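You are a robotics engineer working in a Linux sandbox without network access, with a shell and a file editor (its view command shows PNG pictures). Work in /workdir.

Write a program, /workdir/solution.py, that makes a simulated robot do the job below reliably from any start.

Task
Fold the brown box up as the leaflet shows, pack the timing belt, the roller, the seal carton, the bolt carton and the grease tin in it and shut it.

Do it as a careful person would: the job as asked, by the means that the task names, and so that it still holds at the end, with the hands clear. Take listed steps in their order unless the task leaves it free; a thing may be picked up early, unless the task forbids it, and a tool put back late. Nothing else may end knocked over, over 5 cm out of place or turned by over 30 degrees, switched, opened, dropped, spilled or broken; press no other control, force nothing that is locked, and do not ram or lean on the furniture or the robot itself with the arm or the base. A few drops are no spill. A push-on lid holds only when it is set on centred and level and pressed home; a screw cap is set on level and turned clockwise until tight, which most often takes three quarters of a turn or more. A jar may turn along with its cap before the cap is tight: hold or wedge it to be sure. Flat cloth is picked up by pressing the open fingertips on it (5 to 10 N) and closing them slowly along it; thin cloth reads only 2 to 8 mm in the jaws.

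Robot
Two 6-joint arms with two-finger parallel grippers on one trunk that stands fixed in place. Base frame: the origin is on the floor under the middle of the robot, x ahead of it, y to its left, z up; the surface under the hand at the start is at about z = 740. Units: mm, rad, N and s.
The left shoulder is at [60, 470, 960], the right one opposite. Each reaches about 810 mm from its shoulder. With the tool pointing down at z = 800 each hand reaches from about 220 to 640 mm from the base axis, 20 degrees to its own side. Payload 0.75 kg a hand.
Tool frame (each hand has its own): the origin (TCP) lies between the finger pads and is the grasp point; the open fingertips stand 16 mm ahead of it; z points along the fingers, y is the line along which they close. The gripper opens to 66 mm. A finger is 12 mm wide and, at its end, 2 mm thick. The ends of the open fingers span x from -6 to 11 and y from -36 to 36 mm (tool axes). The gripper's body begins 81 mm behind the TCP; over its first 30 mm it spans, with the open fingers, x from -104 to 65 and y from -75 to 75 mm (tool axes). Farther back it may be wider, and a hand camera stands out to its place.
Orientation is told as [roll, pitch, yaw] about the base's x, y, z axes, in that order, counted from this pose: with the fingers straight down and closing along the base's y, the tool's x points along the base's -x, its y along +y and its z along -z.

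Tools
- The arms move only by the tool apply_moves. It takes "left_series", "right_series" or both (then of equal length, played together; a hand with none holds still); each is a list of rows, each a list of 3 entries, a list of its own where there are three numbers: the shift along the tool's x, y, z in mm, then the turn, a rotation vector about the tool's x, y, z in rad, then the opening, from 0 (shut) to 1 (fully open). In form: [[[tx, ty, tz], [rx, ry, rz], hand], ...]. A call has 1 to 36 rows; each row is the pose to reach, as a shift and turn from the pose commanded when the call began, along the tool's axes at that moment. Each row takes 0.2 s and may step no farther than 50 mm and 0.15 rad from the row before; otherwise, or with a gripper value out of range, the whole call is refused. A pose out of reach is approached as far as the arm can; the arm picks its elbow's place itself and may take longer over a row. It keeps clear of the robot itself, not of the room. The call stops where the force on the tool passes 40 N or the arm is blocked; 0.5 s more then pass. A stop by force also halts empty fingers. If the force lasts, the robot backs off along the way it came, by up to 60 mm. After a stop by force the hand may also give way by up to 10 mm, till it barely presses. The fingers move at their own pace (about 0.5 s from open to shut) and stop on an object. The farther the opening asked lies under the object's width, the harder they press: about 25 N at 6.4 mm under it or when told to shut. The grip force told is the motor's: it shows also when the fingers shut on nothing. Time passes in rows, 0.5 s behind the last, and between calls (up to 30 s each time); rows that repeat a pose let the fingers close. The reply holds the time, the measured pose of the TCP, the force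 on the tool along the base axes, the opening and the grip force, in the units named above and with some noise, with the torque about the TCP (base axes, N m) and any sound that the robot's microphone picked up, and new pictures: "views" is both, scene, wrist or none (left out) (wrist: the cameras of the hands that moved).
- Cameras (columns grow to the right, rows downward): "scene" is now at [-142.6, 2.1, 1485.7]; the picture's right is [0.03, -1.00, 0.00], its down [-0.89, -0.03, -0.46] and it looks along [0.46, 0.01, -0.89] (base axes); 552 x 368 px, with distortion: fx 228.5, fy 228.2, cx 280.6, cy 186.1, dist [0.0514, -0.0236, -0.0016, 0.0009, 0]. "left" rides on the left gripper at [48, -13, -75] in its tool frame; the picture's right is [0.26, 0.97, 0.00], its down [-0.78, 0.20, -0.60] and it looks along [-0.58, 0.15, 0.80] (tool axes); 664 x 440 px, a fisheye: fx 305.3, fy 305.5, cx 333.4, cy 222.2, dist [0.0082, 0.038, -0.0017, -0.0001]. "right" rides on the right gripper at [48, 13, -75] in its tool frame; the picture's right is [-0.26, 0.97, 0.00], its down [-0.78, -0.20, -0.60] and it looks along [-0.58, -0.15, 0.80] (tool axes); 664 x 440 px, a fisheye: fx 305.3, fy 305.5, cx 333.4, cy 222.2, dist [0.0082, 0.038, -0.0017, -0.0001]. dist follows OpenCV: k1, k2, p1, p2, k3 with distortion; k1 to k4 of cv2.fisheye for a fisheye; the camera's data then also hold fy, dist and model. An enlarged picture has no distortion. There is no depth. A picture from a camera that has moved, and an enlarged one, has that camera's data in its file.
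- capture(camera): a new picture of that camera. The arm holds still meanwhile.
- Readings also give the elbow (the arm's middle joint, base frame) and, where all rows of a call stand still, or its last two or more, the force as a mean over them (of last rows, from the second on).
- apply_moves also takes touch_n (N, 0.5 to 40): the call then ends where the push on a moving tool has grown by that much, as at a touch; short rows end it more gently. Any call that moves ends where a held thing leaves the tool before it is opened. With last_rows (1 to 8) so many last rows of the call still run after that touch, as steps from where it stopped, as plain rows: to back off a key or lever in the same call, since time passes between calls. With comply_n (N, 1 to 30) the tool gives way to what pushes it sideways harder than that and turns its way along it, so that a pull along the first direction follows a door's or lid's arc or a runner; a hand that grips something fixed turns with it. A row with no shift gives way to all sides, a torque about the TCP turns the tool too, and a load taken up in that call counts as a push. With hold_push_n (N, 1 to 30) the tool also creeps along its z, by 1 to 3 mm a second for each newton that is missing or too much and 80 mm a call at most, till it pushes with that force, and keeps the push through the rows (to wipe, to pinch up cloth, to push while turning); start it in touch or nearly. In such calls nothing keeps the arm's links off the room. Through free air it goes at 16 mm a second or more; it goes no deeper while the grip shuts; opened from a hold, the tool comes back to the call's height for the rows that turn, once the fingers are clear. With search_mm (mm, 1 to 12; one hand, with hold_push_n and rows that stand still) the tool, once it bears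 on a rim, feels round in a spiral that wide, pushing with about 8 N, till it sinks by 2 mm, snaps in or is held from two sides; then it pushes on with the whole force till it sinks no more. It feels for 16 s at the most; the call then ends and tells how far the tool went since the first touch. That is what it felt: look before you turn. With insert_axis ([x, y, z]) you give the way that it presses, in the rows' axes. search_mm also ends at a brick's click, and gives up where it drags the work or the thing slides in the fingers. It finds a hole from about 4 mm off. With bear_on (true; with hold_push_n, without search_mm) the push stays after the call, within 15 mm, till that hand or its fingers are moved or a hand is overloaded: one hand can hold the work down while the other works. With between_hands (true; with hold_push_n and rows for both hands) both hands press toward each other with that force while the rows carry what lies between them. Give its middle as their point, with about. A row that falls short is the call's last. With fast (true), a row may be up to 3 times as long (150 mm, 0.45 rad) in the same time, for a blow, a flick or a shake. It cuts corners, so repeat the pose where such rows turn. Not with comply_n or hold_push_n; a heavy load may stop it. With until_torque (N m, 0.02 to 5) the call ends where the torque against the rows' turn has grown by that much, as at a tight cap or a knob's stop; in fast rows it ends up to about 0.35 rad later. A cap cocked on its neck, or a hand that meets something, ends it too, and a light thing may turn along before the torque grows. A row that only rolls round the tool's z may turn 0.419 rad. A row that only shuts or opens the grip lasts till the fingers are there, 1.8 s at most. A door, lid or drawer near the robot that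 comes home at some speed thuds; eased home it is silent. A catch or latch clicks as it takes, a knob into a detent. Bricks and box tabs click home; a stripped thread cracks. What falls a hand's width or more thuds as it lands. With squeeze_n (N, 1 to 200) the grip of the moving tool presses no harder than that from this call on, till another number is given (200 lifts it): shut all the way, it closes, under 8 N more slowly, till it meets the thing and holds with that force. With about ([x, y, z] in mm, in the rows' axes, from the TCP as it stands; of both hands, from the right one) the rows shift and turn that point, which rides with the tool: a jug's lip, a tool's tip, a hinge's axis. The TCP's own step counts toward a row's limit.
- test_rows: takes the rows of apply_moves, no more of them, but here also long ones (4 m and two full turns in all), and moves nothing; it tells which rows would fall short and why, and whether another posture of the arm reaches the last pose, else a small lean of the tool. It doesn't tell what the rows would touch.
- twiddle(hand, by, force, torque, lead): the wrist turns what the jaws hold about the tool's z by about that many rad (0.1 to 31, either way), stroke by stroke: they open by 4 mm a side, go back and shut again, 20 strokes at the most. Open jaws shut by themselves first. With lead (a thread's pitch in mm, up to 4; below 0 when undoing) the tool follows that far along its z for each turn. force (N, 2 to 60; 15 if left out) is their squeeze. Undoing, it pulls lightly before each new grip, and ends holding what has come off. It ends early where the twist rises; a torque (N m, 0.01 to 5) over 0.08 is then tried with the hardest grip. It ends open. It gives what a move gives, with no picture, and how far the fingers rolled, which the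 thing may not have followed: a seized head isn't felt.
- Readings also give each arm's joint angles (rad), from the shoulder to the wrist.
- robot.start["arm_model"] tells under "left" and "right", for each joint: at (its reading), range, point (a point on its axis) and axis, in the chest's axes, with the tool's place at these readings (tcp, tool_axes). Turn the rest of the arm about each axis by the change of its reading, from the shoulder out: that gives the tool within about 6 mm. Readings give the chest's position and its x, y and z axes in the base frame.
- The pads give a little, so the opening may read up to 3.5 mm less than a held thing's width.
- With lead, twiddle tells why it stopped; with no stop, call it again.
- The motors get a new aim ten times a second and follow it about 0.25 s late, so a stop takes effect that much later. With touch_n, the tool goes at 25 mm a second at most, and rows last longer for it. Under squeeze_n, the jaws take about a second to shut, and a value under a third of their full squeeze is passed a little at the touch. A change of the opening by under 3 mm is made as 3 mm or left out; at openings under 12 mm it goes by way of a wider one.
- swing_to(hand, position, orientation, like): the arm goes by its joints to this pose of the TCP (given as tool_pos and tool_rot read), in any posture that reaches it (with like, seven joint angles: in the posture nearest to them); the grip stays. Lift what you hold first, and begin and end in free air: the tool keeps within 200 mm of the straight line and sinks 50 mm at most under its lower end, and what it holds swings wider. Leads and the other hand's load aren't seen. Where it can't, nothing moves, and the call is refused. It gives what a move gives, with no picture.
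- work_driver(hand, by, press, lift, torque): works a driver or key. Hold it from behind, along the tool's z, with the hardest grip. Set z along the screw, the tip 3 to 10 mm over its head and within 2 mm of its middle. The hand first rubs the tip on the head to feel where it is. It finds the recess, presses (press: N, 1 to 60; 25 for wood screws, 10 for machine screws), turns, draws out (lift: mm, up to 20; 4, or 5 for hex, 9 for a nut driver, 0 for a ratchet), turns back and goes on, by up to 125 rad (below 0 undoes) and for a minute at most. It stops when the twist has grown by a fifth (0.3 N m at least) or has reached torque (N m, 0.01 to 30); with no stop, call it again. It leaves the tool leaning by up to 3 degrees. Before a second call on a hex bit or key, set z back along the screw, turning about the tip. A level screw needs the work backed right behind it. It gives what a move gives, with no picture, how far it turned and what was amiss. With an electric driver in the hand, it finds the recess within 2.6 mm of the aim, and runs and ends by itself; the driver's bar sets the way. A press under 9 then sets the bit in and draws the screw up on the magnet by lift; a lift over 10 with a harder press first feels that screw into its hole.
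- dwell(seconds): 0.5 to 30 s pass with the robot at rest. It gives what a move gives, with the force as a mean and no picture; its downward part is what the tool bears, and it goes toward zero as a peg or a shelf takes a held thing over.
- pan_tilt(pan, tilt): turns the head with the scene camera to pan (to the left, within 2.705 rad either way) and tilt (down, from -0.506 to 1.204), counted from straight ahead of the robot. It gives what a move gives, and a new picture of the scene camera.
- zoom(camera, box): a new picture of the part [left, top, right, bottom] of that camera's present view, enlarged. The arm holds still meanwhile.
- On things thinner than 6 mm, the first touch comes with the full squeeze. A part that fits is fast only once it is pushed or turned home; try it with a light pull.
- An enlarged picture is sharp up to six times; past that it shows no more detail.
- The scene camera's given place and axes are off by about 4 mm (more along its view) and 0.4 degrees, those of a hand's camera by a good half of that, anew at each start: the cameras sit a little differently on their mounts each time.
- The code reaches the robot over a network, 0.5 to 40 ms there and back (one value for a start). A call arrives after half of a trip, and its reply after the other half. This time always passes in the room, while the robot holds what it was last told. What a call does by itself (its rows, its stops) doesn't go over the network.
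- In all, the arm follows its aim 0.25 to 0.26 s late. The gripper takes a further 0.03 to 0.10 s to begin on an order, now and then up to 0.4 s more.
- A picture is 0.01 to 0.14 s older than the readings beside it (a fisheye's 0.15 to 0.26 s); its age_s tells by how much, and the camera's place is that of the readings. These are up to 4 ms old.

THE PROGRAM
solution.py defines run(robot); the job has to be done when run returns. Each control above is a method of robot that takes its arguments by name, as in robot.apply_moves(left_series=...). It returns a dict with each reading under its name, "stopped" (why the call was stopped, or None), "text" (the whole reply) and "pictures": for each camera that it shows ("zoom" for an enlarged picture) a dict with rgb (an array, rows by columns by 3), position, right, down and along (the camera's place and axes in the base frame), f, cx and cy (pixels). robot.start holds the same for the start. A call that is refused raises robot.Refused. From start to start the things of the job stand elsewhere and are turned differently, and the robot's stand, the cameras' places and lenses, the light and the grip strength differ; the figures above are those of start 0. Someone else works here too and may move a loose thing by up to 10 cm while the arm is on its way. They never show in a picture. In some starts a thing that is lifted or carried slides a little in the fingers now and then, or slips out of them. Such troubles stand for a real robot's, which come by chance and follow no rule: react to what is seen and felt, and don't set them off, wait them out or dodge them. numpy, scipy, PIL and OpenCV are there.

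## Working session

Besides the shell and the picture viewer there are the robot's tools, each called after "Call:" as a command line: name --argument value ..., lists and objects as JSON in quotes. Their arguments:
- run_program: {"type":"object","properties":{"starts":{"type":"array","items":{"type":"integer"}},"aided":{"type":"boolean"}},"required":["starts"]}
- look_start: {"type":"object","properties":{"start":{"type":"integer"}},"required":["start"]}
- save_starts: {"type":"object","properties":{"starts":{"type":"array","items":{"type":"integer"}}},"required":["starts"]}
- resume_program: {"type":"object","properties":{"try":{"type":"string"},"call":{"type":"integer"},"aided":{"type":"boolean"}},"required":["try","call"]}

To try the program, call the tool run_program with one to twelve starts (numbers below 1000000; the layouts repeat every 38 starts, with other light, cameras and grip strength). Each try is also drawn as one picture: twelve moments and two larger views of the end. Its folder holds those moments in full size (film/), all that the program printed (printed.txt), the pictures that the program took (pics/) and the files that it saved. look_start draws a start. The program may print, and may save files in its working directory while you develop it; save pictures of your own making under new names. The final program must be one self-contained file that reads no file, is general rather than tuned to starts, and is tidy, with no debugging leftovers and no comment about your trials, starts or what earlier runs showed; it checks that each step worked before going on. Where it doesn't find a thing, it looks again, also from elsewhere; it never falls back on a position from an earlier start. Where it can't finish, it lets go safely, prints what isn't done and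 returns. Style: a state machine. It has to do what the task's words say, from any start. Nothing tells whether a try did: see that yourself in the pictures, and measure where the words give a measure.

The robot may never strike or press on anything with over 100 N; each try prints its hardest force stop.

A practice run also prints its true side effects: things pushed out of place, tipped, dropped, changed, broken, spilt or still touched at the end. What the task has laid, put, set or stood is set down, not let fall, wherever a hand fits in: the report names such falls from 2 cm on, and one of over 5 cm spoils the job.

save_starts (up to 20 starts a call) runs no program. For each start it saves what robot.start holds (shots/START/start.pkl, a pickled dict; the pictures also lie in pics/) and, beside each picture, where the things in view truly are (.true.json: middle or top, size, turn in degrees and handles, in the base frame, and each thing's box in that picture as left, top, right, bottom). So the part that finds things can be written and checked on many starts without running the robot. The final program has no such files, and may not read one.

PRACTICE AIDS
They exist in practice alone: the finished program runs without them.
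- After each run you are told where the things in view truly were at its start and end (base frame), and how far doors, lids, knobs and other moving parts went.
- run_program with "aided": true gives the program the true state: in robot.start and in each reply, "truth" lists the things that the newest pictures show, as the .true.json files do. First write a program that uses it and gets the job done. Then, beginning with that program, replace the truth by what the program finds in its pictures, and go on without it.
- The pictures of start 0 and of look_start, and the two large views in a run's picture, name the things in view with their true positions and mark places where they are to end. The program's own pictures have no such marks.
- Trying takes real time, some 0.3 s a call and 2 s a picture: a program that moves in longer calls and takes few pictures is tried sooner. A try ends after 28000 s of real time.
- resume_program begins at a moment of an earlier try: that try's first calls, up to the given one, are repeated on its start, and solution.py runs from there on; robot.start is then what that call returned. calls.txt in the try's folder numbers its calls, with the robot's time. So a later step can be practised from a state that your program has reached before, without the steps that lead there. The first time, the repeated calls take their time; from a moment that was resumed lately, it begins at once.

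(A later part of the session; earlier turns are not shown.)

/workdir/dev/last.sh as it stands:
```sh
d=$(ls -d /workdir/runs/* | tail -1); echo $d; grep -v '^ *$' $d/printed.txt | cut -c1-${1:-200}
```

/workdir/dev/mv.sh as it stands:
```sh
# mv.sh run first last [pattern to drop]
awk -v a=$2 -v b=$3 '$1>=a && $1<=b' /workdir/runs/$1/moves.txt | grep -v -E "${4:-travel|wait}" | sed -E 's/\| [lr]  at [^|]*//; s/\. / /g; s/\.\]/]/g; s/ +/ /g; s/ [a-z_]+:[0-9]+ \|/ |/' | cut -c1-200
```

```bash
cd /workdir; sh dev/last.sh 150 | tail -8; sh dev/mv.sh 077_start13 390 440 travel | grep -E 'roll_front|press|wait' | sed -E 's/ (fs|ffe|fbe|ns|nfe|nbe)=[-0-9]+//g' | head -40
```

```text
  press[411] w=0.0 fw=90 wt=74 iw=107 fs=90 ffe=90 fbe=76 ns=90 nfe=90 nbe=74
  look4[416] r q=0.99 at [398.3 -54.9  -0.5] err [4.1 4.9 0.6] fw=90/90 wt=90/75 iw=90/104 nbe=88/74
   NOTE[423] heard: click, click press:1334 front:1799
  press[427] w=65.8 fw=89 wt=90 iw=89 fs=90 ffe=90 fbe=76 ns=90 nfe=90 nbe=74
  look5[430] r q=0.99 at [398.1 -54.8  -0.5] err [3.9 4.8 0.5] fw=90/89 nbe=88/74
== raise the far wing @call 431 t=785
Not done: raise the far wing, raise the near wing, raise the flap, pack the timing belt, pack the roller, pack the seal carton, pack the bolt carton, 
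final fw=89 wt=90 iw=89 fs=90 ffe=90 fbe=76 ns=90 nfe=90 nbe=74
390 roll_front:1319 | r* at [ 445 -147 32] err [-0.7 1.9 0.1] push [ 0 -2 -5] F [-5 -3 7] w 57.5/58 g 1 # fw=90 wt=98 iw=14
391 roll_front:1319 | r* at [ 445 -145 23] err [0.7 2.1 3.1] push [ 0 -3 -4] F [-4 0 7] w 44.7/44 g 2 # fw=91 wt=99 iw=38
392 roll_front:1319 | r* at [ 445 -145 22] err [0.3 6.2 4.3] push [ 0 -2 -2] F [-3 0 5] w 28.1/27 g 1 # fw=90 wt=98 iw=48
393 roll_front:1319 | r* at [ 445 -147 26] err [-1.1 6.3 0.4] push [-0 3 0] F [ 0 -3 -4] w 18.3/5 g 22 # fw=90 wt=98 iw=60
394 roll_front:1322 | r* at [ 443 -137 8] err [-2.8 5.2 0.4] push [0 0 0] F [-3 -0 2] w 40.6/40 g 1 # fw=88 wt=95 iw=47
395 roll_front:1325 | r* at [ 443 -141 7] err [-1.2 2 -1 ] push [0 0 0] F [ 3 2 -1] w 20.9/0 g 21 # fw=89 wt=84 iw=82
396 wait:506 roll_front:1326 | r* at [ 443 -141 7] err [-0.7 -0.1 -1.1] push [0 0 0] F [ 0 -0 -2] w 16.2/0 g 16 # fw=89 wt=74 iw=96
397 roll_front:1325 | r* at [ 443 -141 7] err [ 0.2 -3.2 -0.8] push [ 0 -8 0] F [-1 7 -0] w 9.0/0 g 9 # fw=90 wt=71 iw=109
398 wait:506 roll_front:1326 | r* at [ 443 -141 7] err [ 0.3 -3.2 -0.8] push [ 0 -8 0] F [-1 6 -1] w 9.0/0 g 10 # fw=90 wt=71 iw=109
399 roll_front:1327 | r* at [ 443 -141 20] err [ -1.8 -5 -11.8] push [0 0 0] F [ 3 3 -9] w 9.0/0 g 10 # fw=90 wt=71 iw=109
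402 approach:1067 press:1331 | l* at [ 330 -151 66] err [ 1.2 -0 -1.4] push [0 0 0] F [1 0 2] w 0.0/0 g 18 # fw=90 wt=72 iw=109
403 settle:516 press:1332 | l* at [ 330 -151 66] err [ 1.4 -0 -1.6] push [-1 1 1] F [1 0 1] w 0.0/0 g 19 # fw=90 wt=72 iw=108
404 settle:516 press:1332 | l* at [ 330 -151 66] err [ 0.8 -0.2 -2.1] push [-1 2 2] F [-1 2 1] w 0.0/0 g 18 # fw=90 wt=72 iw=108
405 settle:516 press:1332 | l* at [ 330 -151 66] err [-0.2 -0.3 -2.2] push [-2 4 3] F [0 1 1] w 0.0/0 g 18 # fw=90 wt=72 iw=108
406 settle:516 press:1332 | l* at [ 330 -151 66] err [-0.8 0.1 -2.8] push [-3 5 5] F [-1 1 0] w 0.0/0 g 18 # fw=90 wt=72 iw=108
407 press:1334 | l* at [ 330 -151 56] err [-3.6 -0.6 -2.7] push [-3 5 -4] F [-0 -0 9] w 0.0/0 g 18 # fw=90 wt=72 iw=108
408 press:1334 | l* at [ 330 -151 56] err [-3.4 -0.7 -3 ] push [ -3 5 -12] F [ 1 -2 15] w 0.0/0 g 19 # fw=90 wt=72 iw=108
409 press:1334 | l* at [ 330 -151 56] err [-3.3 -0.6 -3.1] push [ -3 5 -20] F [ 0 0 22] w 0.0/0 g 18 # fw=90 wt=72 iw=108
410 press:1334 | l* at [ 330 -151 56] err [-3.2 -0.7 -3.4] push [ -3 5 -28] F [ 0 -0 32] w 0.0/0 g 19 # fw=90 wt=73 iw=108
411 press:1335 | l* at [ 330 -151 86] err [-0 -1.1 -5.5] push [0 0 0] F [ 1 -1 -3] w 0.0/0 g 18 # fw=90 wt=74 iw=107
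416 wait:506 wrist:962 | r* at [ 398 -148 90] err [-0.6 2.3 1.3] push [0 0 0] F [ 3 2 -2] w 65.8/66 g 0 # fw=90 wt=75 iw=104
418 approach:1067 press:1331 | r* at [ 398 -142 62] err [1.3 1.4 0.7] push [0 0 0] F [0 0 2] w 65.8/66 g 0 # fw=90 wt=75 iw=104
419 settle:516 press:1332 | r* at [ 398 -142 62] err [1.1 1.3 0.2] push [-1 -1 0] F [1 1 2] w 65.8/66 g 0 # fw=90 wt=75 iw=104
420 settle:516 press:1332 | r* at [ 398 -142 62] err [ 0.2 1.1 -1.1] push [-2 -2 1] F [1 0 1] w 65.8/66 g 0 # fw=90 wt=75 iw=104
421 settle:516 press:1332 | r* at [ 398 -142 62] err [-0.2 0.9 -1.3] push [-3 -3 2] F [1 0 1] w 65.8/66 g 0 # fw=90 wt=75 iw=104
422 settle:516 press:1332 | r* at [ 398 -142 62] err [-0.7 0.2 -1.5] push [-4 -4 3] F [0 0 0] w 65.8/66 g 0 # fw=90 wt=75 iw=104
423 press:1334 | r* at [ 398 -142 52] err [-1.6 -0.3 0.9] push [-4 -4 -4] F [-2 -2 12] w 65.2/66 g 0 # fw=90 wt=81 iw=98
424 press:1334 | r* at [ 398 -142 52] err [-1.6 0.1 0.3] push [ -4 -4 -14] F [-2 -1 18] w 65.7/66 g 0 # fw=90 wt=88 iw=92
425 press:1334 | r* at [ 398 -142 52] err [-1.5 -0 0.1] push [ -4 -4 -24] F [-2 -1 27] w 65.5/66 g 0 # fw=90 wt=88 iw=91
426 press:1334 | r* at [ 398 -142 52] err [-1.2 -0.1 0 ] push [ -4 -4 -33] F [ 1 1 37] w 65.4/66 g 0 # fw=90 wt=90 iw=89
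427 press:1335 | r* at [ 398 -142 82] err [-0.4 1.7 0.5] push [0 0 0] F [ 0 0 -2] w 65.8/66 g 0 # fw=89 wt=90 iw=89
430 wait:506 wrist:962 | r* at [ 398 -145 90] err [0.5 2.2 1.8] push [0 0 0] F [ 4 2 -1] w 65.8/66 g 0 # fw=89 wt=90 iw=89
```

```bash
cd /workdir; wc -l src/* dev/dbg.py; cat src/p1_model.py
```

```text
   278 src/p1_model.py
   305 src/p2_arms.py
   340 src/p3_vision.py
   120 src/p4_bench.py
   563 src/p5_skills.py
   253 src/p6_job.py
   115 dev/dbg.py
  1974 total
"""Fold a die-cut box with two arms, pack five parts into it and shut it.

Lengths are in mm and forces in N; hinge angles and leans are in degrees, joint angles and yaws in rad.
The box frame has its origin on the table under the middle of the box floor, with Y toward the lid.
"Far" and "near" are the box's +X and -X sides.
"""
from collections import Counter, namedtuple
from functools import partial
from itertools import product

import cv2
import numpy as np
from scipy.ndimage import gaussian_filter1d

TABLE = 740.0
ZERO = np.zeros(3)
EX, EY, UP = np.eye(3)


class Trouble(Exception):
    """A step did not work; the state machine clears the hands and tries it again."""


# ------------------------------------------------------------------------------------------- geometry

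def unit(v):
    return np.asarray(v, float) / np.linalg.norm(v)


def rotation(vector):
    return cv2.Rodrigues(np.array(vector, float))[0]


def rotation_vector(matrix):
    return cv2.Rodrigues(np.array(matrix, float))[0].ravel()


def roll(a):
    c, s = np.cos(a), np.sin(a)
    return np.array([[1, 0, 0], [0, c, -s], [0, s, c]])


def pitch(a):
    c, s = np.cos(a), np.sin(a)
    return np.array([[c, 0, s], [0, 1, 0], [-s, 0, c]])


def yaw(a):
    c, s = np.cos(a), np.sin(a)
    return np.array([[c, -s, 0], [s, c, 0], [0, 0, 1]])


def heading(degrees):
    return np.array([np.cos(np.radians(degrees)), np.sin(np.radians(degrees))])


def tool_axes(closing, lean=ZERO):
    """Axes of a hand that points down and closes along `closing`, its wrist tilted by the vector `lean`."""
    y = unit(closing)
    return rotation(np.cross(UP, np.radians(lean))) @ np.column_stack([np.cross(y, -UP), y, -UP])


def grid(low, high, step):
    """Points on the table, x by y."""
    x, y = np.meshgrid(np.arange(low[0], high[0], step), np.arange(low[1], high[1], step), indexing='ij')
    return np.dstack([x, y, np.full(x.shape, TABLE)])


def hull(points):
    """The corners of the convex hull of plane points, counter-clockwise, as indices."""
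    return cv2.convexHull(np.asarray(points, np.float32), returnPoints=False).ravel()


def outward(polygon):
    side = np.roll(polygon, -1, 0) - polygon
    return np.c_[side[:, 1], -side[:, 0]] / np.maximum(np.linalg.norm(side, axis=1), 1e-9)[:, None]


def outside(polygon, points):
    """How far points lie beyond the sides of a convex polygon (negative inside)."""
    normals = outward(polygon)
    return (points @ normals.T - (normals * polygon).sum(1)).max(-1)


Solid = namedtuple('Solid', 'centre axes half')


def block(low, high, axes=np.eye(3), origin=ZERO):
    low, high = np.array(low, float), np.array(high, float)
    return Solid(origin + axes @ (low + high) / 2, axes, (high - low) / 2)


def estimate(residuals, spread, tolerance, start):
    """Parameters that bring the residuals toward zero, outliers aside; `spread` is how large each may be."""
    x = np.array(start, float)
    for _ in range(3):
        now = residuals(x)
        slope = np.column_stack([(residuals(x + step / 1000) - now) * 1000 for step in np.diag(spread)])
        weighted = slope.T * 0.2 / (tolerance ** 2 + now ** 2)
        x -= spread * np.linalg.solve(weighted @ slope + np.eye(len(x)), weighted @ now + x / spread)
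    return x


def climb(score, start, steps):
    """The nearest peak of a score, by trial steps that are halved twice."""
    x, best = np.array(start, float), score(start)
    for size in (1, 0.5, 0.25):
        for _ in range(12):
            trials = [x + sign * size * step for step in np.diag(steps) if step.any() for sign in (1, -1)]
            scores = [score(trial) for trial in trials]
            if max(scores) <= best:
                break
            x, best = trials[np.argmax(scores)], max(scores)
    return x


class Solids:
    """A set of oriented blocks that tells its distance from spheres."""

    def __init__(self, solids):
        self.centres, self.axes, self.halves = (np.array(v) for v in zip(*solids))

    def distance(self, spheres):
        beyond = np.abs((spheres[:, :3] - self.centres[:, None]) @ self.axes) - self.halves[:, None]
        distance = np.linalg.norm(np.maximum(beyond, 0), axis=2) + np.minimum(beyond.max(2), 0)
        return (distance - spheres[:, 3]).min()


def sphere_gap(a, b):
    return (np.linalg.norm(a[:, None, :3] - b[:, :3], axis=2) - a[:, 3:] - b[:, 3]).min()


# ------------------------------------------------------------------------------------------- the things

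CARD = 3.0
WALL, WALL_TOP, INNER_WALL, LID, FLAP = 48.1, 6.7, 45.9, 173.0, 40.0
HALF_X, HALF_Y, EAR_Y, WING_X = 101.5, 91.6, 88.2, 97.0
SIDES = {'far': 1, 'near': -1}
FRONT = ('front wall', 'wall top', 'inner wall')

Panel = namedtuple('Panel', 'parent hinge axis corners')


def make_panels():
    """The blank lying flat, parents first. A positive angle lifts a panel toward its parent's inner face."""
    panels = {}

    def add(name, parent, hinge, away, outline):
        corners = np.array([(x, y, z) for z in (0, CARD) for x, y in outline], float)
        panels[name] = Panel(parent, np.r_[hinge, CARD / 2], np.cross(away, UP), corners)

    def across(*half):
        return [(s * x, y) for x, y in half for s in (1, -1)]

    add('floor', None, (0, 0), EX, across((HALF_X, -HALF_Y), (HALF_X, HALF_Y)))
    add('front wall', 'floor', (0, -HALF_Y), -EY, across((103, -HALF_Y), (103, -139.7)))
    add('wall top', 'front wall', (0, -139.7), -EY, across((99, -139.7), (99, -146.4)))
    add('inner wall', 'wall top', (0, -146.4), -EY, across((98.7, -146.4), (95.8, -192.3)))
    add('back wall', 'floor', (0, HALF_Y), EY, across((HALF_X, HALF_Y), (HALF_X, 139.7)))
    add('lid', 'back wall', (0, 139.7), EY, across((WING_X, 139.7), (WING_X, 312.7)))
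    add('flap', 'lid', (0, 312.7), EY, across((93, 312.7), (81, 352.7)))
    for end, s in SIDES.items():
        def mirrored(*outline):
            return [(s * x, y) for x, y in outline]

        add(f'{end} tab', 'inner wall', (0, -192.3), -EY,
            mirrored((38.5, -192.3), (40.5, -195.3), (71.5, -195.3), (73.5, -192.3)))
        add(f'{end} side', 'floor', (s * HALF_X, 0), s * EX,
            mirrored((HALF_X, -EAR_Y), (149.6, -EAR_Y), (149.6, EAR_Y), (HALF_X, EAR_Y)))
        add(f'{end} front ear', f'{end} side', (0, -EAR_Y), -EY,
            mirrored((104.5, -EAR_Y), (104.5, -148.2), (137.5, -148.2), (147.6, -128.2), (147.6, -EAR_Y)))
        add(f'{end} back ear', f'{end} side', (0, EAR_Y), EY,
            mirrored((104.5, EAR_Y), (104.5, 143.2), (138, 143.2), (147.6, 123.2), (147.6, EAR_Y)))
        add(f'{end} wing', 'lid', (s * WING_X, 0), s * EX,
            mirrored((WING_X, 146), (104, 147.5), (113, 153), (122, 163), (130, 175.5), (137, 189), (137, 290.5),
                     (WING_X, 306)))
    return panels


PANELS = make_panels()


def spring_back(angle):
    """Where a crease comes to rest after it was bent this far."""
    return max(0.0, 0.65 * (angle - 15))


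def spring(angle, farthest=0.0):
    """How far (rad) a crease at `angle` is strained, once it has been bent as far as `farthest`."""
    return max(0.0, np.radians(angle - max(0.0, 0.68 * (max(farthest, angle) - 15))))


class Box:
    """Where the box stands and how each crease is bent."""

    def __init__(self, x, y, turn, angles=None):
        self.place = np.array([x, y, turn], float)
        self.angles = dict(angles or dict.fromkeys(PANELS, 0.0))

    @property
    def axes(self):
        return yaw(self.place[2])

    @property
    def origin(self):
        return np.r_[self.place[:2], TABLE]

    def at(self, *point):
        return self.origin + self.axes @ np.array(point, float)

    def local(self, point):
        return (point - self.origin) @ self.axes

    def tool(self, closing, lean=ZERO):
        return self.axes @ tool_axes(closing, lean)

    def changed(self, by=ZERO, angles=()):
        return Box(*(self.place + by), {**self.angles, **dict(angles)})

    def frames(self):
        """For each panel the turn and shift that take its flat coordinates to the base frame."""
        frames = {None: (self.axes, self.origin)}
        for name, panel in PANELS.items():
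            axes, shift = frames[panel.parent]
            bend = rotation(panel.axis * np.radians(self.angles[name]))
            frames[name] = axes @ bend, shift + axes @ (panel.hinge - bend @ panel.hinge)
        del frames[None]
        return frames

    def corners(self):
        return [PANELS[name].corners @ axes.T + shift for name, (axes, shift) in self.frames().items()]

    def solids(self):
        return [block(PANELS[name].corners.min(0), PANELS[name].corners.max(0), *frame)
                for name, frame in self.frames().items()]


# size: length, width, height; slot: its place in the box; closing: the box axis along which it is held there
Kind = namedtuple('Kind', 'size shape slot closing')
KINDS = {
    'timing belt': Kind((137, 43, 26), 'oval', (-52, 2), EX),
    'roller': Kind((50, 50, 27), 'round', (58, -30), EY),
    'seal carton': Kind((50, 50, 22), 'square', (5, 40), EY),
    'bolt carton': Kind((62, 36, 24), 'oblong', (1, -34), EX),
    'grease tin': Kind((44, 44, 24), 'round', (63, 36), EY),
}


class Item:
    """A part to be packed: the middle of its underside and the yaw of its length."""

    def __init__(self, name, foot, turn=0.0):
        self.name, self.kind = name, KINDS[name]
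        self.foot, self.turn = np.array(foot, float), turn

    def outline(self, inset=0):
        length, width = np.array(self.kind.size[:2]) - 2 * inset
        if self.kind.shape in ('square', 'oblong'):
            flat = np.array([(1, 1), (-1, 1), (-1, -1), (1, -1)]) * (length / 2, width / 2)
        else:
            flat = heading(np.arange(7.5, 360, 15)).T * width / 2
            flat[:, 0] += np.sign(flat[:, 0]) * (length - width) / 2
        return flat @ yaw(self.turn)[:2, :2].T + self.foot[:2]

    def corners(self, inset=0, bottom=0):
        return np.array([(x, y, self.foot[2] + z) for z in (bottom, self.kind.size[2]) for x, y in self.outline(inset)])

    def solid(self):
        length, width, height = self.kind.size
        return block((-length / 2, -width / 2, 0), (length / 2, width / 2, height), yaw(self.turn), self.foot)

    def spheres(self):
        length, width, height = self.kind.size
        return np.array([np.r_[self.foot + yaw(self.turn) @ (x, y, height / 2), 15]
                         for x in np.linspace(12 - length / 2, length / 2 - 12, 2 + length // 60)
                         for y in (12 - width / 2, width / 2 - 12)])
```

```bash
cd /workdir; cat src/p2_arms.py
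```

```text
# ------------------------------------------------------------------------------------------- the arms

UPPER_ARM, ELBOW_BEND, FOREARM, WRIST = np.hypot(59.55, 300), np.arctan2(59.55, 300), 300.0, 200.0
JOINT_LOW = np.array([-3.03, -1.79, 0.25, -3.0, 0.03, -3.0])
JOINT_HIGH = np.array([3.03, 1.2, 3.08, 3.0, 2.15, 3.0])
COMPLIANCE = np.array([15, 3.3, 3.8, 11, 4.5, 80]) * 1e-3     # rad per N m
LAG_UP = np.array([2, 6, 6, 2, 1, 3]) * 1e-3                  # how far a joint stays behind its aim, rising
LAG_DOWN = np.array([-2, -19, -6, -2, -6, -2]) * 1e-3         # and falling
FINGERS_DOWN = np.diag([-1.0, 1.0, -1.0])
OPEN = 66.0
PLATFORM_EDGE, PLATFORM_TOP = 185.0, 813.0
OWN_BODY = [block((-400, -700, 600), (PLATFORM_EDGE, 700, PLATFORM_TOP)),
            block((0, 410, 800), (120, 530, 1000)), block((0, -530, 800), (120, -410, 1000))]

HAND_SPHERES = np.array([(-2, y, -83, 21) for y in (-57, -29, 0, 29, 57)]
                        + [(x, 0, -113, 28) for x in (-10, -40, -68, -92)]
                        + [(50, 0, -80, 24), (0, 0, -150, 38), (0, 0, -195, 42)], float)
FINGER_SPHERES = np.array([(-14, 14, -48, 15), (10, 14, -48, 15), (0, 9, -24, 14), (2, 6, -5, 9), (3, 2, 10, 6)], float)

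# A pose on a straight way: a fingertip's place, the tool's axes, the opening, the force to exert, the rows to take.
Way = namedtuple('Way', 'tip axes opening push rows', defaults=(ZERO, None))
# One row: the true joint angles wanted, the lag and push allowed for, the opening, the joint angles to ask for.
Row = namedtuple('Row', 'joints lag push opening order')


def fingertip(opening, finger=0):
    """The tip of the finger on the tool's +y or -y side (1, -1), or the point between both (0)."""
    return np.array([3.4, finger * opening / 2, 16.0])


class Arm:
    """One soft arm, steered by its true pose: the joints' zero errors, friction and give are allowed for."""

    def __init__(self, body, name):
        self.body, self.name = body, name
        self.sign = 1.0 if name == 'right' else -1.0
        self.shoulder = np.array([60.0, -self.sign * 470, 960.0])
        self.offsets = np.zeros(6)
        self.load = np.zeros((0, 4))
        self.sent = self.reading()
        self.row = Row(self.joints(), (LAG_UP + LAG_DOWN) / 2, ZERO, self.width, None)

    # ---- kinematics

    def forward(self, q):
        """The tool's place and axes, the elbow and the wrist."""
        swing = yaw(self.sign * q[0])
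        elbow = self.shoulder + swing @ pitch(q[1] + ELBOW_BEND)[:, 2] * UPPER_ARM
        forearm = swing @ pitch(q[1] + q[2])
        wrist = elbow + forearm[:, 2] * FOREARM
        axes = forearm @ yaw(self.sign * q[3]) @ pitch(q[4]) @ yaw(self.sign * q[5])
        return wrist + axes[:, 2] * WRIST, axes, elbow, wrist

    def inverse(self, place, axes):
        wrist = place - axes[:, 2] * WRIST - self.shoulder
        cosine = np.clip((wrist @ wrist - UPPER_ARM ** 2 - FOREARM ** 2) / (2 * UPPER_ARM * FOREARM), -1, 1)
        bend, swing = np.arccos(cosine), np.arctan2(wrist[1], wrist[0])
        lift = (np.arctan2(np.hypot(*wrist[:2]), wrist[2])
                - np.arctan2(FOREARM * np.sin(bend), UPPER_ARM + FOREARM * cosine))
        m = (yaw(swing) @ pitch(lift + bend)).T @ axes
        return np.array([self.sign * swing, lift - ELBOW_BEND, bend + ELBOW_BEND,
                         self.sign * np.arctan2(m[1, 2], m[0, 2]), np.arccos(np.clip(m[2, 2], -1, 1)),
                         self.sign * np.arctan2(m[2, 1], -m[2, 0])])

    def solve(self, way, finger=0):
        q = self.inverse(way.tip - way.axes @ fingertip(way.opening, finger), way.axes)
        return q if np.all((q > JOINT_LOW) & (q < JOINT_HIGH)) else None

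    def jacobian(self, q):
        place, axes, elbow, wrist = self.forward(q)
        swing = yaw(self.sign * q[0])
        forearm = swing @ pitch(q[1] + q[2])
        joint_axes = np.array([self.sign * UP, swing[:, 1], swing[:, 1], self.sign * forearm[:, 2],
                               (forearm @ yaw(self.sign * q[3]))[:, 1], self.sign * axes[:, 2]])
        levers = place - np.array([self.shoulder, self.shoulder, elbow, wrist, wrist, wrist])
        return np.c_[np.cross(joint_axes, levers) / 1000, joint_axes].T

    def spheres(self, q=None, opening=None):
        """Spheres (x, y, z, radius) that cover the hand, what it carries and the arm."""
        place, axes, elbow, wrist = self.forward(self.row.joints if q is None else q)
        finger = FINGER_SPHERES + (0, (self.row.opening if opening is None else opening) / 2, 0, 0)
        hand = np.vstack([finger, finger * (1, -1, 1, 1), HAND_SPHERES, self.load])
        hand[:, :3] = hand[:, :3] @ axes.T + place
        links = np.vstack([np.linspace(wrist, elbow, 7)[1:], np.linspace(elbow, self.shoulder, 7)[1:4]])
        return np.vstack([hand, np.c_[links, np.full(len(links), 38)]])

    # ---- readings

    @property
    def other(self):
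        return self.body.left if self is self.body.right else self.body.right

    @property
    def width(self):
        return min(OPEN, self.body.last[f'{self.name}_grip_width'])

    @property
    def squeeze(self):
        return self.body.last[f'{self.name}_grasp_force']

    @property
    def force(self):
        return np.array(self.body.last.get(f'{self.name}_mean force', self.body.last[f'{self.name}_ft_force']))

    @property
    def axes(self):
        return self.forward(self.row.joints)[1]

    def reading(self):
        about_x, about_y, about_z = self.body.last[f'{self.name}_tool_rot']
        return (np.array(self.body.last[f'{self.name}_tool_pos'], float),
                yaw(about_z) @ pitch(about_y) @ roll(about_x) @ FINGERS_DOWN)

    def joints(self):
        q = np.delete(self.body.last[f'{self.name}_joint angles'], 2)
        (place, axes), (rough_place, rough_axes) = self.reading(), self.forward(q)[:2]
        j = self.jacobian(q)
        error = np.r_[(place - rough_place) / 1000, rotation_vector(axes @ rough_axes.T)]
        return q + np.linalg.solve(j.T @ j + 1e-4 * np.eye(6), j.T @ error) + self.offsets

    def tip(self, finger=0):
        place, axes = self.forward(self.joints())[:2]
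        return place + axes @ fingertip(self.width, finger)

    def set_offsets(self, offsets):
        self.row = self.row._replace(joints=self.row.joints + offsets - self.offsets)
        self.offsets = offsets

    # ---- planning

    def line(self, ways, finger=0, step=25, turn=0.1):
        """Rows that take a fingertip straight from pose to pose."""
        q, lag, push, opening, _ = self.row
        place, axes = self.forward(q)[:2]
        tip, rows = place + axes @ fingertip(opening, finger), []
        for way in ways:
            spin = rotation_vector(axes.T @ way.axes)
            count = way.rows or int(np.ceil(max(
                1, np.linalg.norm(way.tip - tip) / step, np.linalg.norm(spin) / turn,
                np.linalg.norm(way.push - push) / 6, abs(finger * (way.opening - opening)) / 6)))
            for u in np.arange(1, count + 1) / count:
                now = Way(tip + u * (way.tip - tip), axes @ rotation(u * spin),
                          opening + u * (way.opening - opening), push + u * (way.push - push))
                goal = self.solve(now, finger)
                if goal is None or np.abs(goal - q).max() > 1.5:
                    raise Trouble(f'a pose is out of the {self.name} hand\'s reach')
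                lag, q = np.clip(lag + 4 * (goal - q), LAG_DOWN, LAG_UP), goal
                lever = now.axes @ fingertip(now.opening, finger) / 1000
                torque = self.jacobian(q).T @ np.r_[now.push, np.cross(lever, now.push)]
                rows.append(Row(q, lag, now.push, now.opening, q - self.offsets + lag + COMPLIANCE * torque))
            tip, axes, opening, push = way[:4]
        return rows

    def clearance(self, q, opening, solids):
        spheres = self.spheres(q, opening)
        return min(solids.distance(spheres), sphere_gap(spheres, self.other.spheres()))

    def ease(self, ways, solids, finger=0, room=20):
        """How far a run of poses keeps from the joints' limits and from obstacles: 1 is ample, 0 is not at all."""
        limits, gap, before = 1.0, 1.0, None
        for way in ways:
            q = self.solve(way, finger)
            if q is None or (before is not None and np.abs(q - before).max() > 2):
                return -9.0
            limits = min(limits, min(*(q - JOINT_LOW), *(JOINT_HIGH - q), q[2] - JOINT_LOW[2] - 0.15) / 0.3)
            gap, before = min(gap, self.clearance(q, way.opening, solids) / room), q
        return 0.9 * min(limits, gap) + 0.1 * max(limits, gap)

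    def between(self, a, b, fine=1):
        stride = np.linalg.norm(self.forward(a)[0] - self.forward(b)[0])
        return np.linspace(a, b, 1 + int(np.ceil(fine * max(1, np.abs(b - a).sum() / 0.2, stride / 35))))[1:]

    def route(self, goal, opening, solids, margin):
        """Joint angles to pass on a free way to `goal`, found by growing a tree from each end."""
        start, random = self.row.joints, np.random.default_rng(0)
        ends = [(q, self.clearance(q, opening, solids)) for q in (start, goal)]

        def free(a, b):
            return all(self.clearance(q, opening, solids)
                       > min(margin, *(room - 2 + 20 * np.abs(q - end)[:3].sum() for end, room in ends))
                       for q in random.permutation(self.between(a, b, 2)))

        if free(start, goal):
            return [goal]
        trees = [[start]], [[goal]]
        for n in range(500):
            spread = min(1.0, 0.15 + n / 120)
            q = start + np.clip(random.uniform(-0.3, 1.3), 0, 1) * (goal - start)
            q = q + spread * random.normal((-0.1, -0.3, 0, 0, 0, 0), (0.25, 0.2, 0.25, 0.3, 0.3, 0.4))
            q = np.clip(q, JOINT_LOW + 0.12, JOINT_HIGH - 0.05)
            if self.clearance(q, opening, solids) < margin / 2:
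                continue
            joined = []
            for tree in trees:
                nearest = min(tree, key=lambda path: np.abs(path[-1] - q) @ (3, 3, 3, 1, 1, 0.5))
                branch = next((path for path in (tree[0], nearest) if free(path[-1], q)), None)
                if branch:
                    tree.append(branch + [q])
                    joined.append(tree[-1])
            if len(joined) == 2:
                return joined[0][1:] + joined[1][-2::-1]
        raise Trouble(f'no free way for the {self.name} hand')

    # ---- moving

    def move(self, *ways, finger=0, step=25, turn=0.1, **options):
        if not self.body.play({self: self.line(ways, finger, step, turn)}, **options):
            self.body.play({self: self.line(ways[-1:], finger, step, turn)}, **options)

    def shift(self, by, opening=None, push=ZERO, rows=None, **options):
        """Move from where the hand truly is, keeping its orientation."""
        opening = self.row.opening if opening is None else opening
        self.move(Way(self.tip() + by, self.axes, opening, push, rows), **options)

    def travel(self, way, solids, finger=0, margin=15):
        """Go to a pose through free air."""
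        goal = self.solve(way, finger)
        if goal is None:
            raise Trouble(f'a pose is out of the {self.name} hand\'s reach')
        q, rows = self.row.joints, []
        for corner in self.route(goal, max(way.opening, self.width), solids, margin):
            lag = np.clip(self.row.lag + 4 * (corner - q), LAG_DOWN, LAG_UP)
            rows += [Row(p, lag, ZERO, way.opening, p - self.offsets + lag) for p in [*self.between(q, corner), corner]]
            q = corner
        self.body.play({self: rows})

    def wait(self, seconds, **options):
        self.body.play({self: [self.row._replace(order=None)] * max(1, round(seconds / 0.2))}, **options)

    def settle(self, tip, finger=0):
        """Trim the push until the fingertip, in free air, is at `tip`; returns the push that this takes."""
        for _ in range(4):
            error = tip - self.tip(finger)
            if np.linalg.norm(error) < 1:
                break
            j = self.jacobian(self.row.joints)[:3]
            push = self.row.push + np.linalg.solve(1000 * (j * COMPLIANCE) @ j.T + 0.5 * np.eye(3), error)
            self.move(Way(tip, self.axes, self.row.opening, push, 1), finger=finger)
        return self.row.push

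    def bear(self, way, force, finger=0):
        """Come down on something and push until the motors report this force; returns the push that this takes."""
        push = way.push - 0.6 * force * UP
        self.move(way._replace(push=push), way._replace(push=push, rows=3), finger=finger, step=5)
        push = push - np.clip(force - self.force[2], 0, 0.6 * force) * UP
        self.move(way._replace(push=push), finger=finger)
        return push


class Body:
    """Both arms and the link to the robot."""

    def __init__(self, robot):
        self.robot, self.last, self.clicks = robot, robot.start, 0
        self.left, self.right = self.arms = Arm(self, 'left'), Arm(self, 'right')

    def play(self, plans, **options):
        """Run rows on one arm or both. False: card slid out of the fingers. Any other stop raises Trouble."""
        series = {arm: self.fill(arm, rows) for arm, rows in plans.items()}
        length = max(map(len, series.values()))
        for first in range(0, length, 36):
            part = {arm: (steps + steps[-1:] * length)[first:min(first + 36, length)] for arm, steps in series.items()}
            for arm, steps in part.items():
                start, axes = arm.sent
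                options[f'{arm.name}_series'] = [
                    [(axes.T @ (place - start)).tolist(), rotation_vector(axes.T @ turned).tolist(),
                     float(np.clip(row.opening / OPEN, 0, 1))] for (place, turned), row in steps]
            self.last = self.robot.apply_moves(**options)
            for arm, steps in part.items():
                arm.sent, arm.row = steps[-1]
            self.clicks += sum(line.count('click') for line in self.last['text'].split('\n') if 'heard' in line)
            if self.last['stopped'] or 'out of reach' in self.last['text']:
                return self.halted(series)
        return True

    @staticmethod
    def fill(arm, rows):
        """The tool poses to ask for, with more of them wherever a row would be too long."""
        (place, axes), steps = arm.sent, []
        for row in rows:
            goal, goal_axes = (place, axes) if row.order is None else arm.forward(row.order)[:2]
            spin = rotation_vector(axes.T @ goal_axes)
            count = 1 + int(max(np.linalg.norm(goal - place) / 48, np.linalg.norm(spin) / 0.145))
            steps += [((place + u * (goal - place), axes @ rotation(u * spin)), row)
                      for u in np.arange(1, count + 1) / count]
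            place, axes = goal, goal_axes
        return steps

    def halted(self, moving):
        """After a stop the robot counts from where the hands are, so a hand that was pressing is told again."""
        stopped, slipped = self.last['stopped'], 'held thing' in self.last['text']
        pressing = {arm: [arm.row._replace(order=arm.inverse(*arm.sent))] * 2 for arm in self.arms if arm not in moving}
        for arm in self.arms if stopped else moving:
            arm.sent = arm.reading()
            if arm in moving or not slipped:
                arm.row = arm.row._replace(joints=arm.joints(), push=ZERO)
        if not slipped:
            raise Trouble(f'a move was stopped: {stopped or "out of reach"}')
        if pressing and not self.play(pressing):
            self.play(pressing)
        if any(len(arm.load) for arm in moving):
            raise Trouble('a part slipped out of the fingers')
        return False
```

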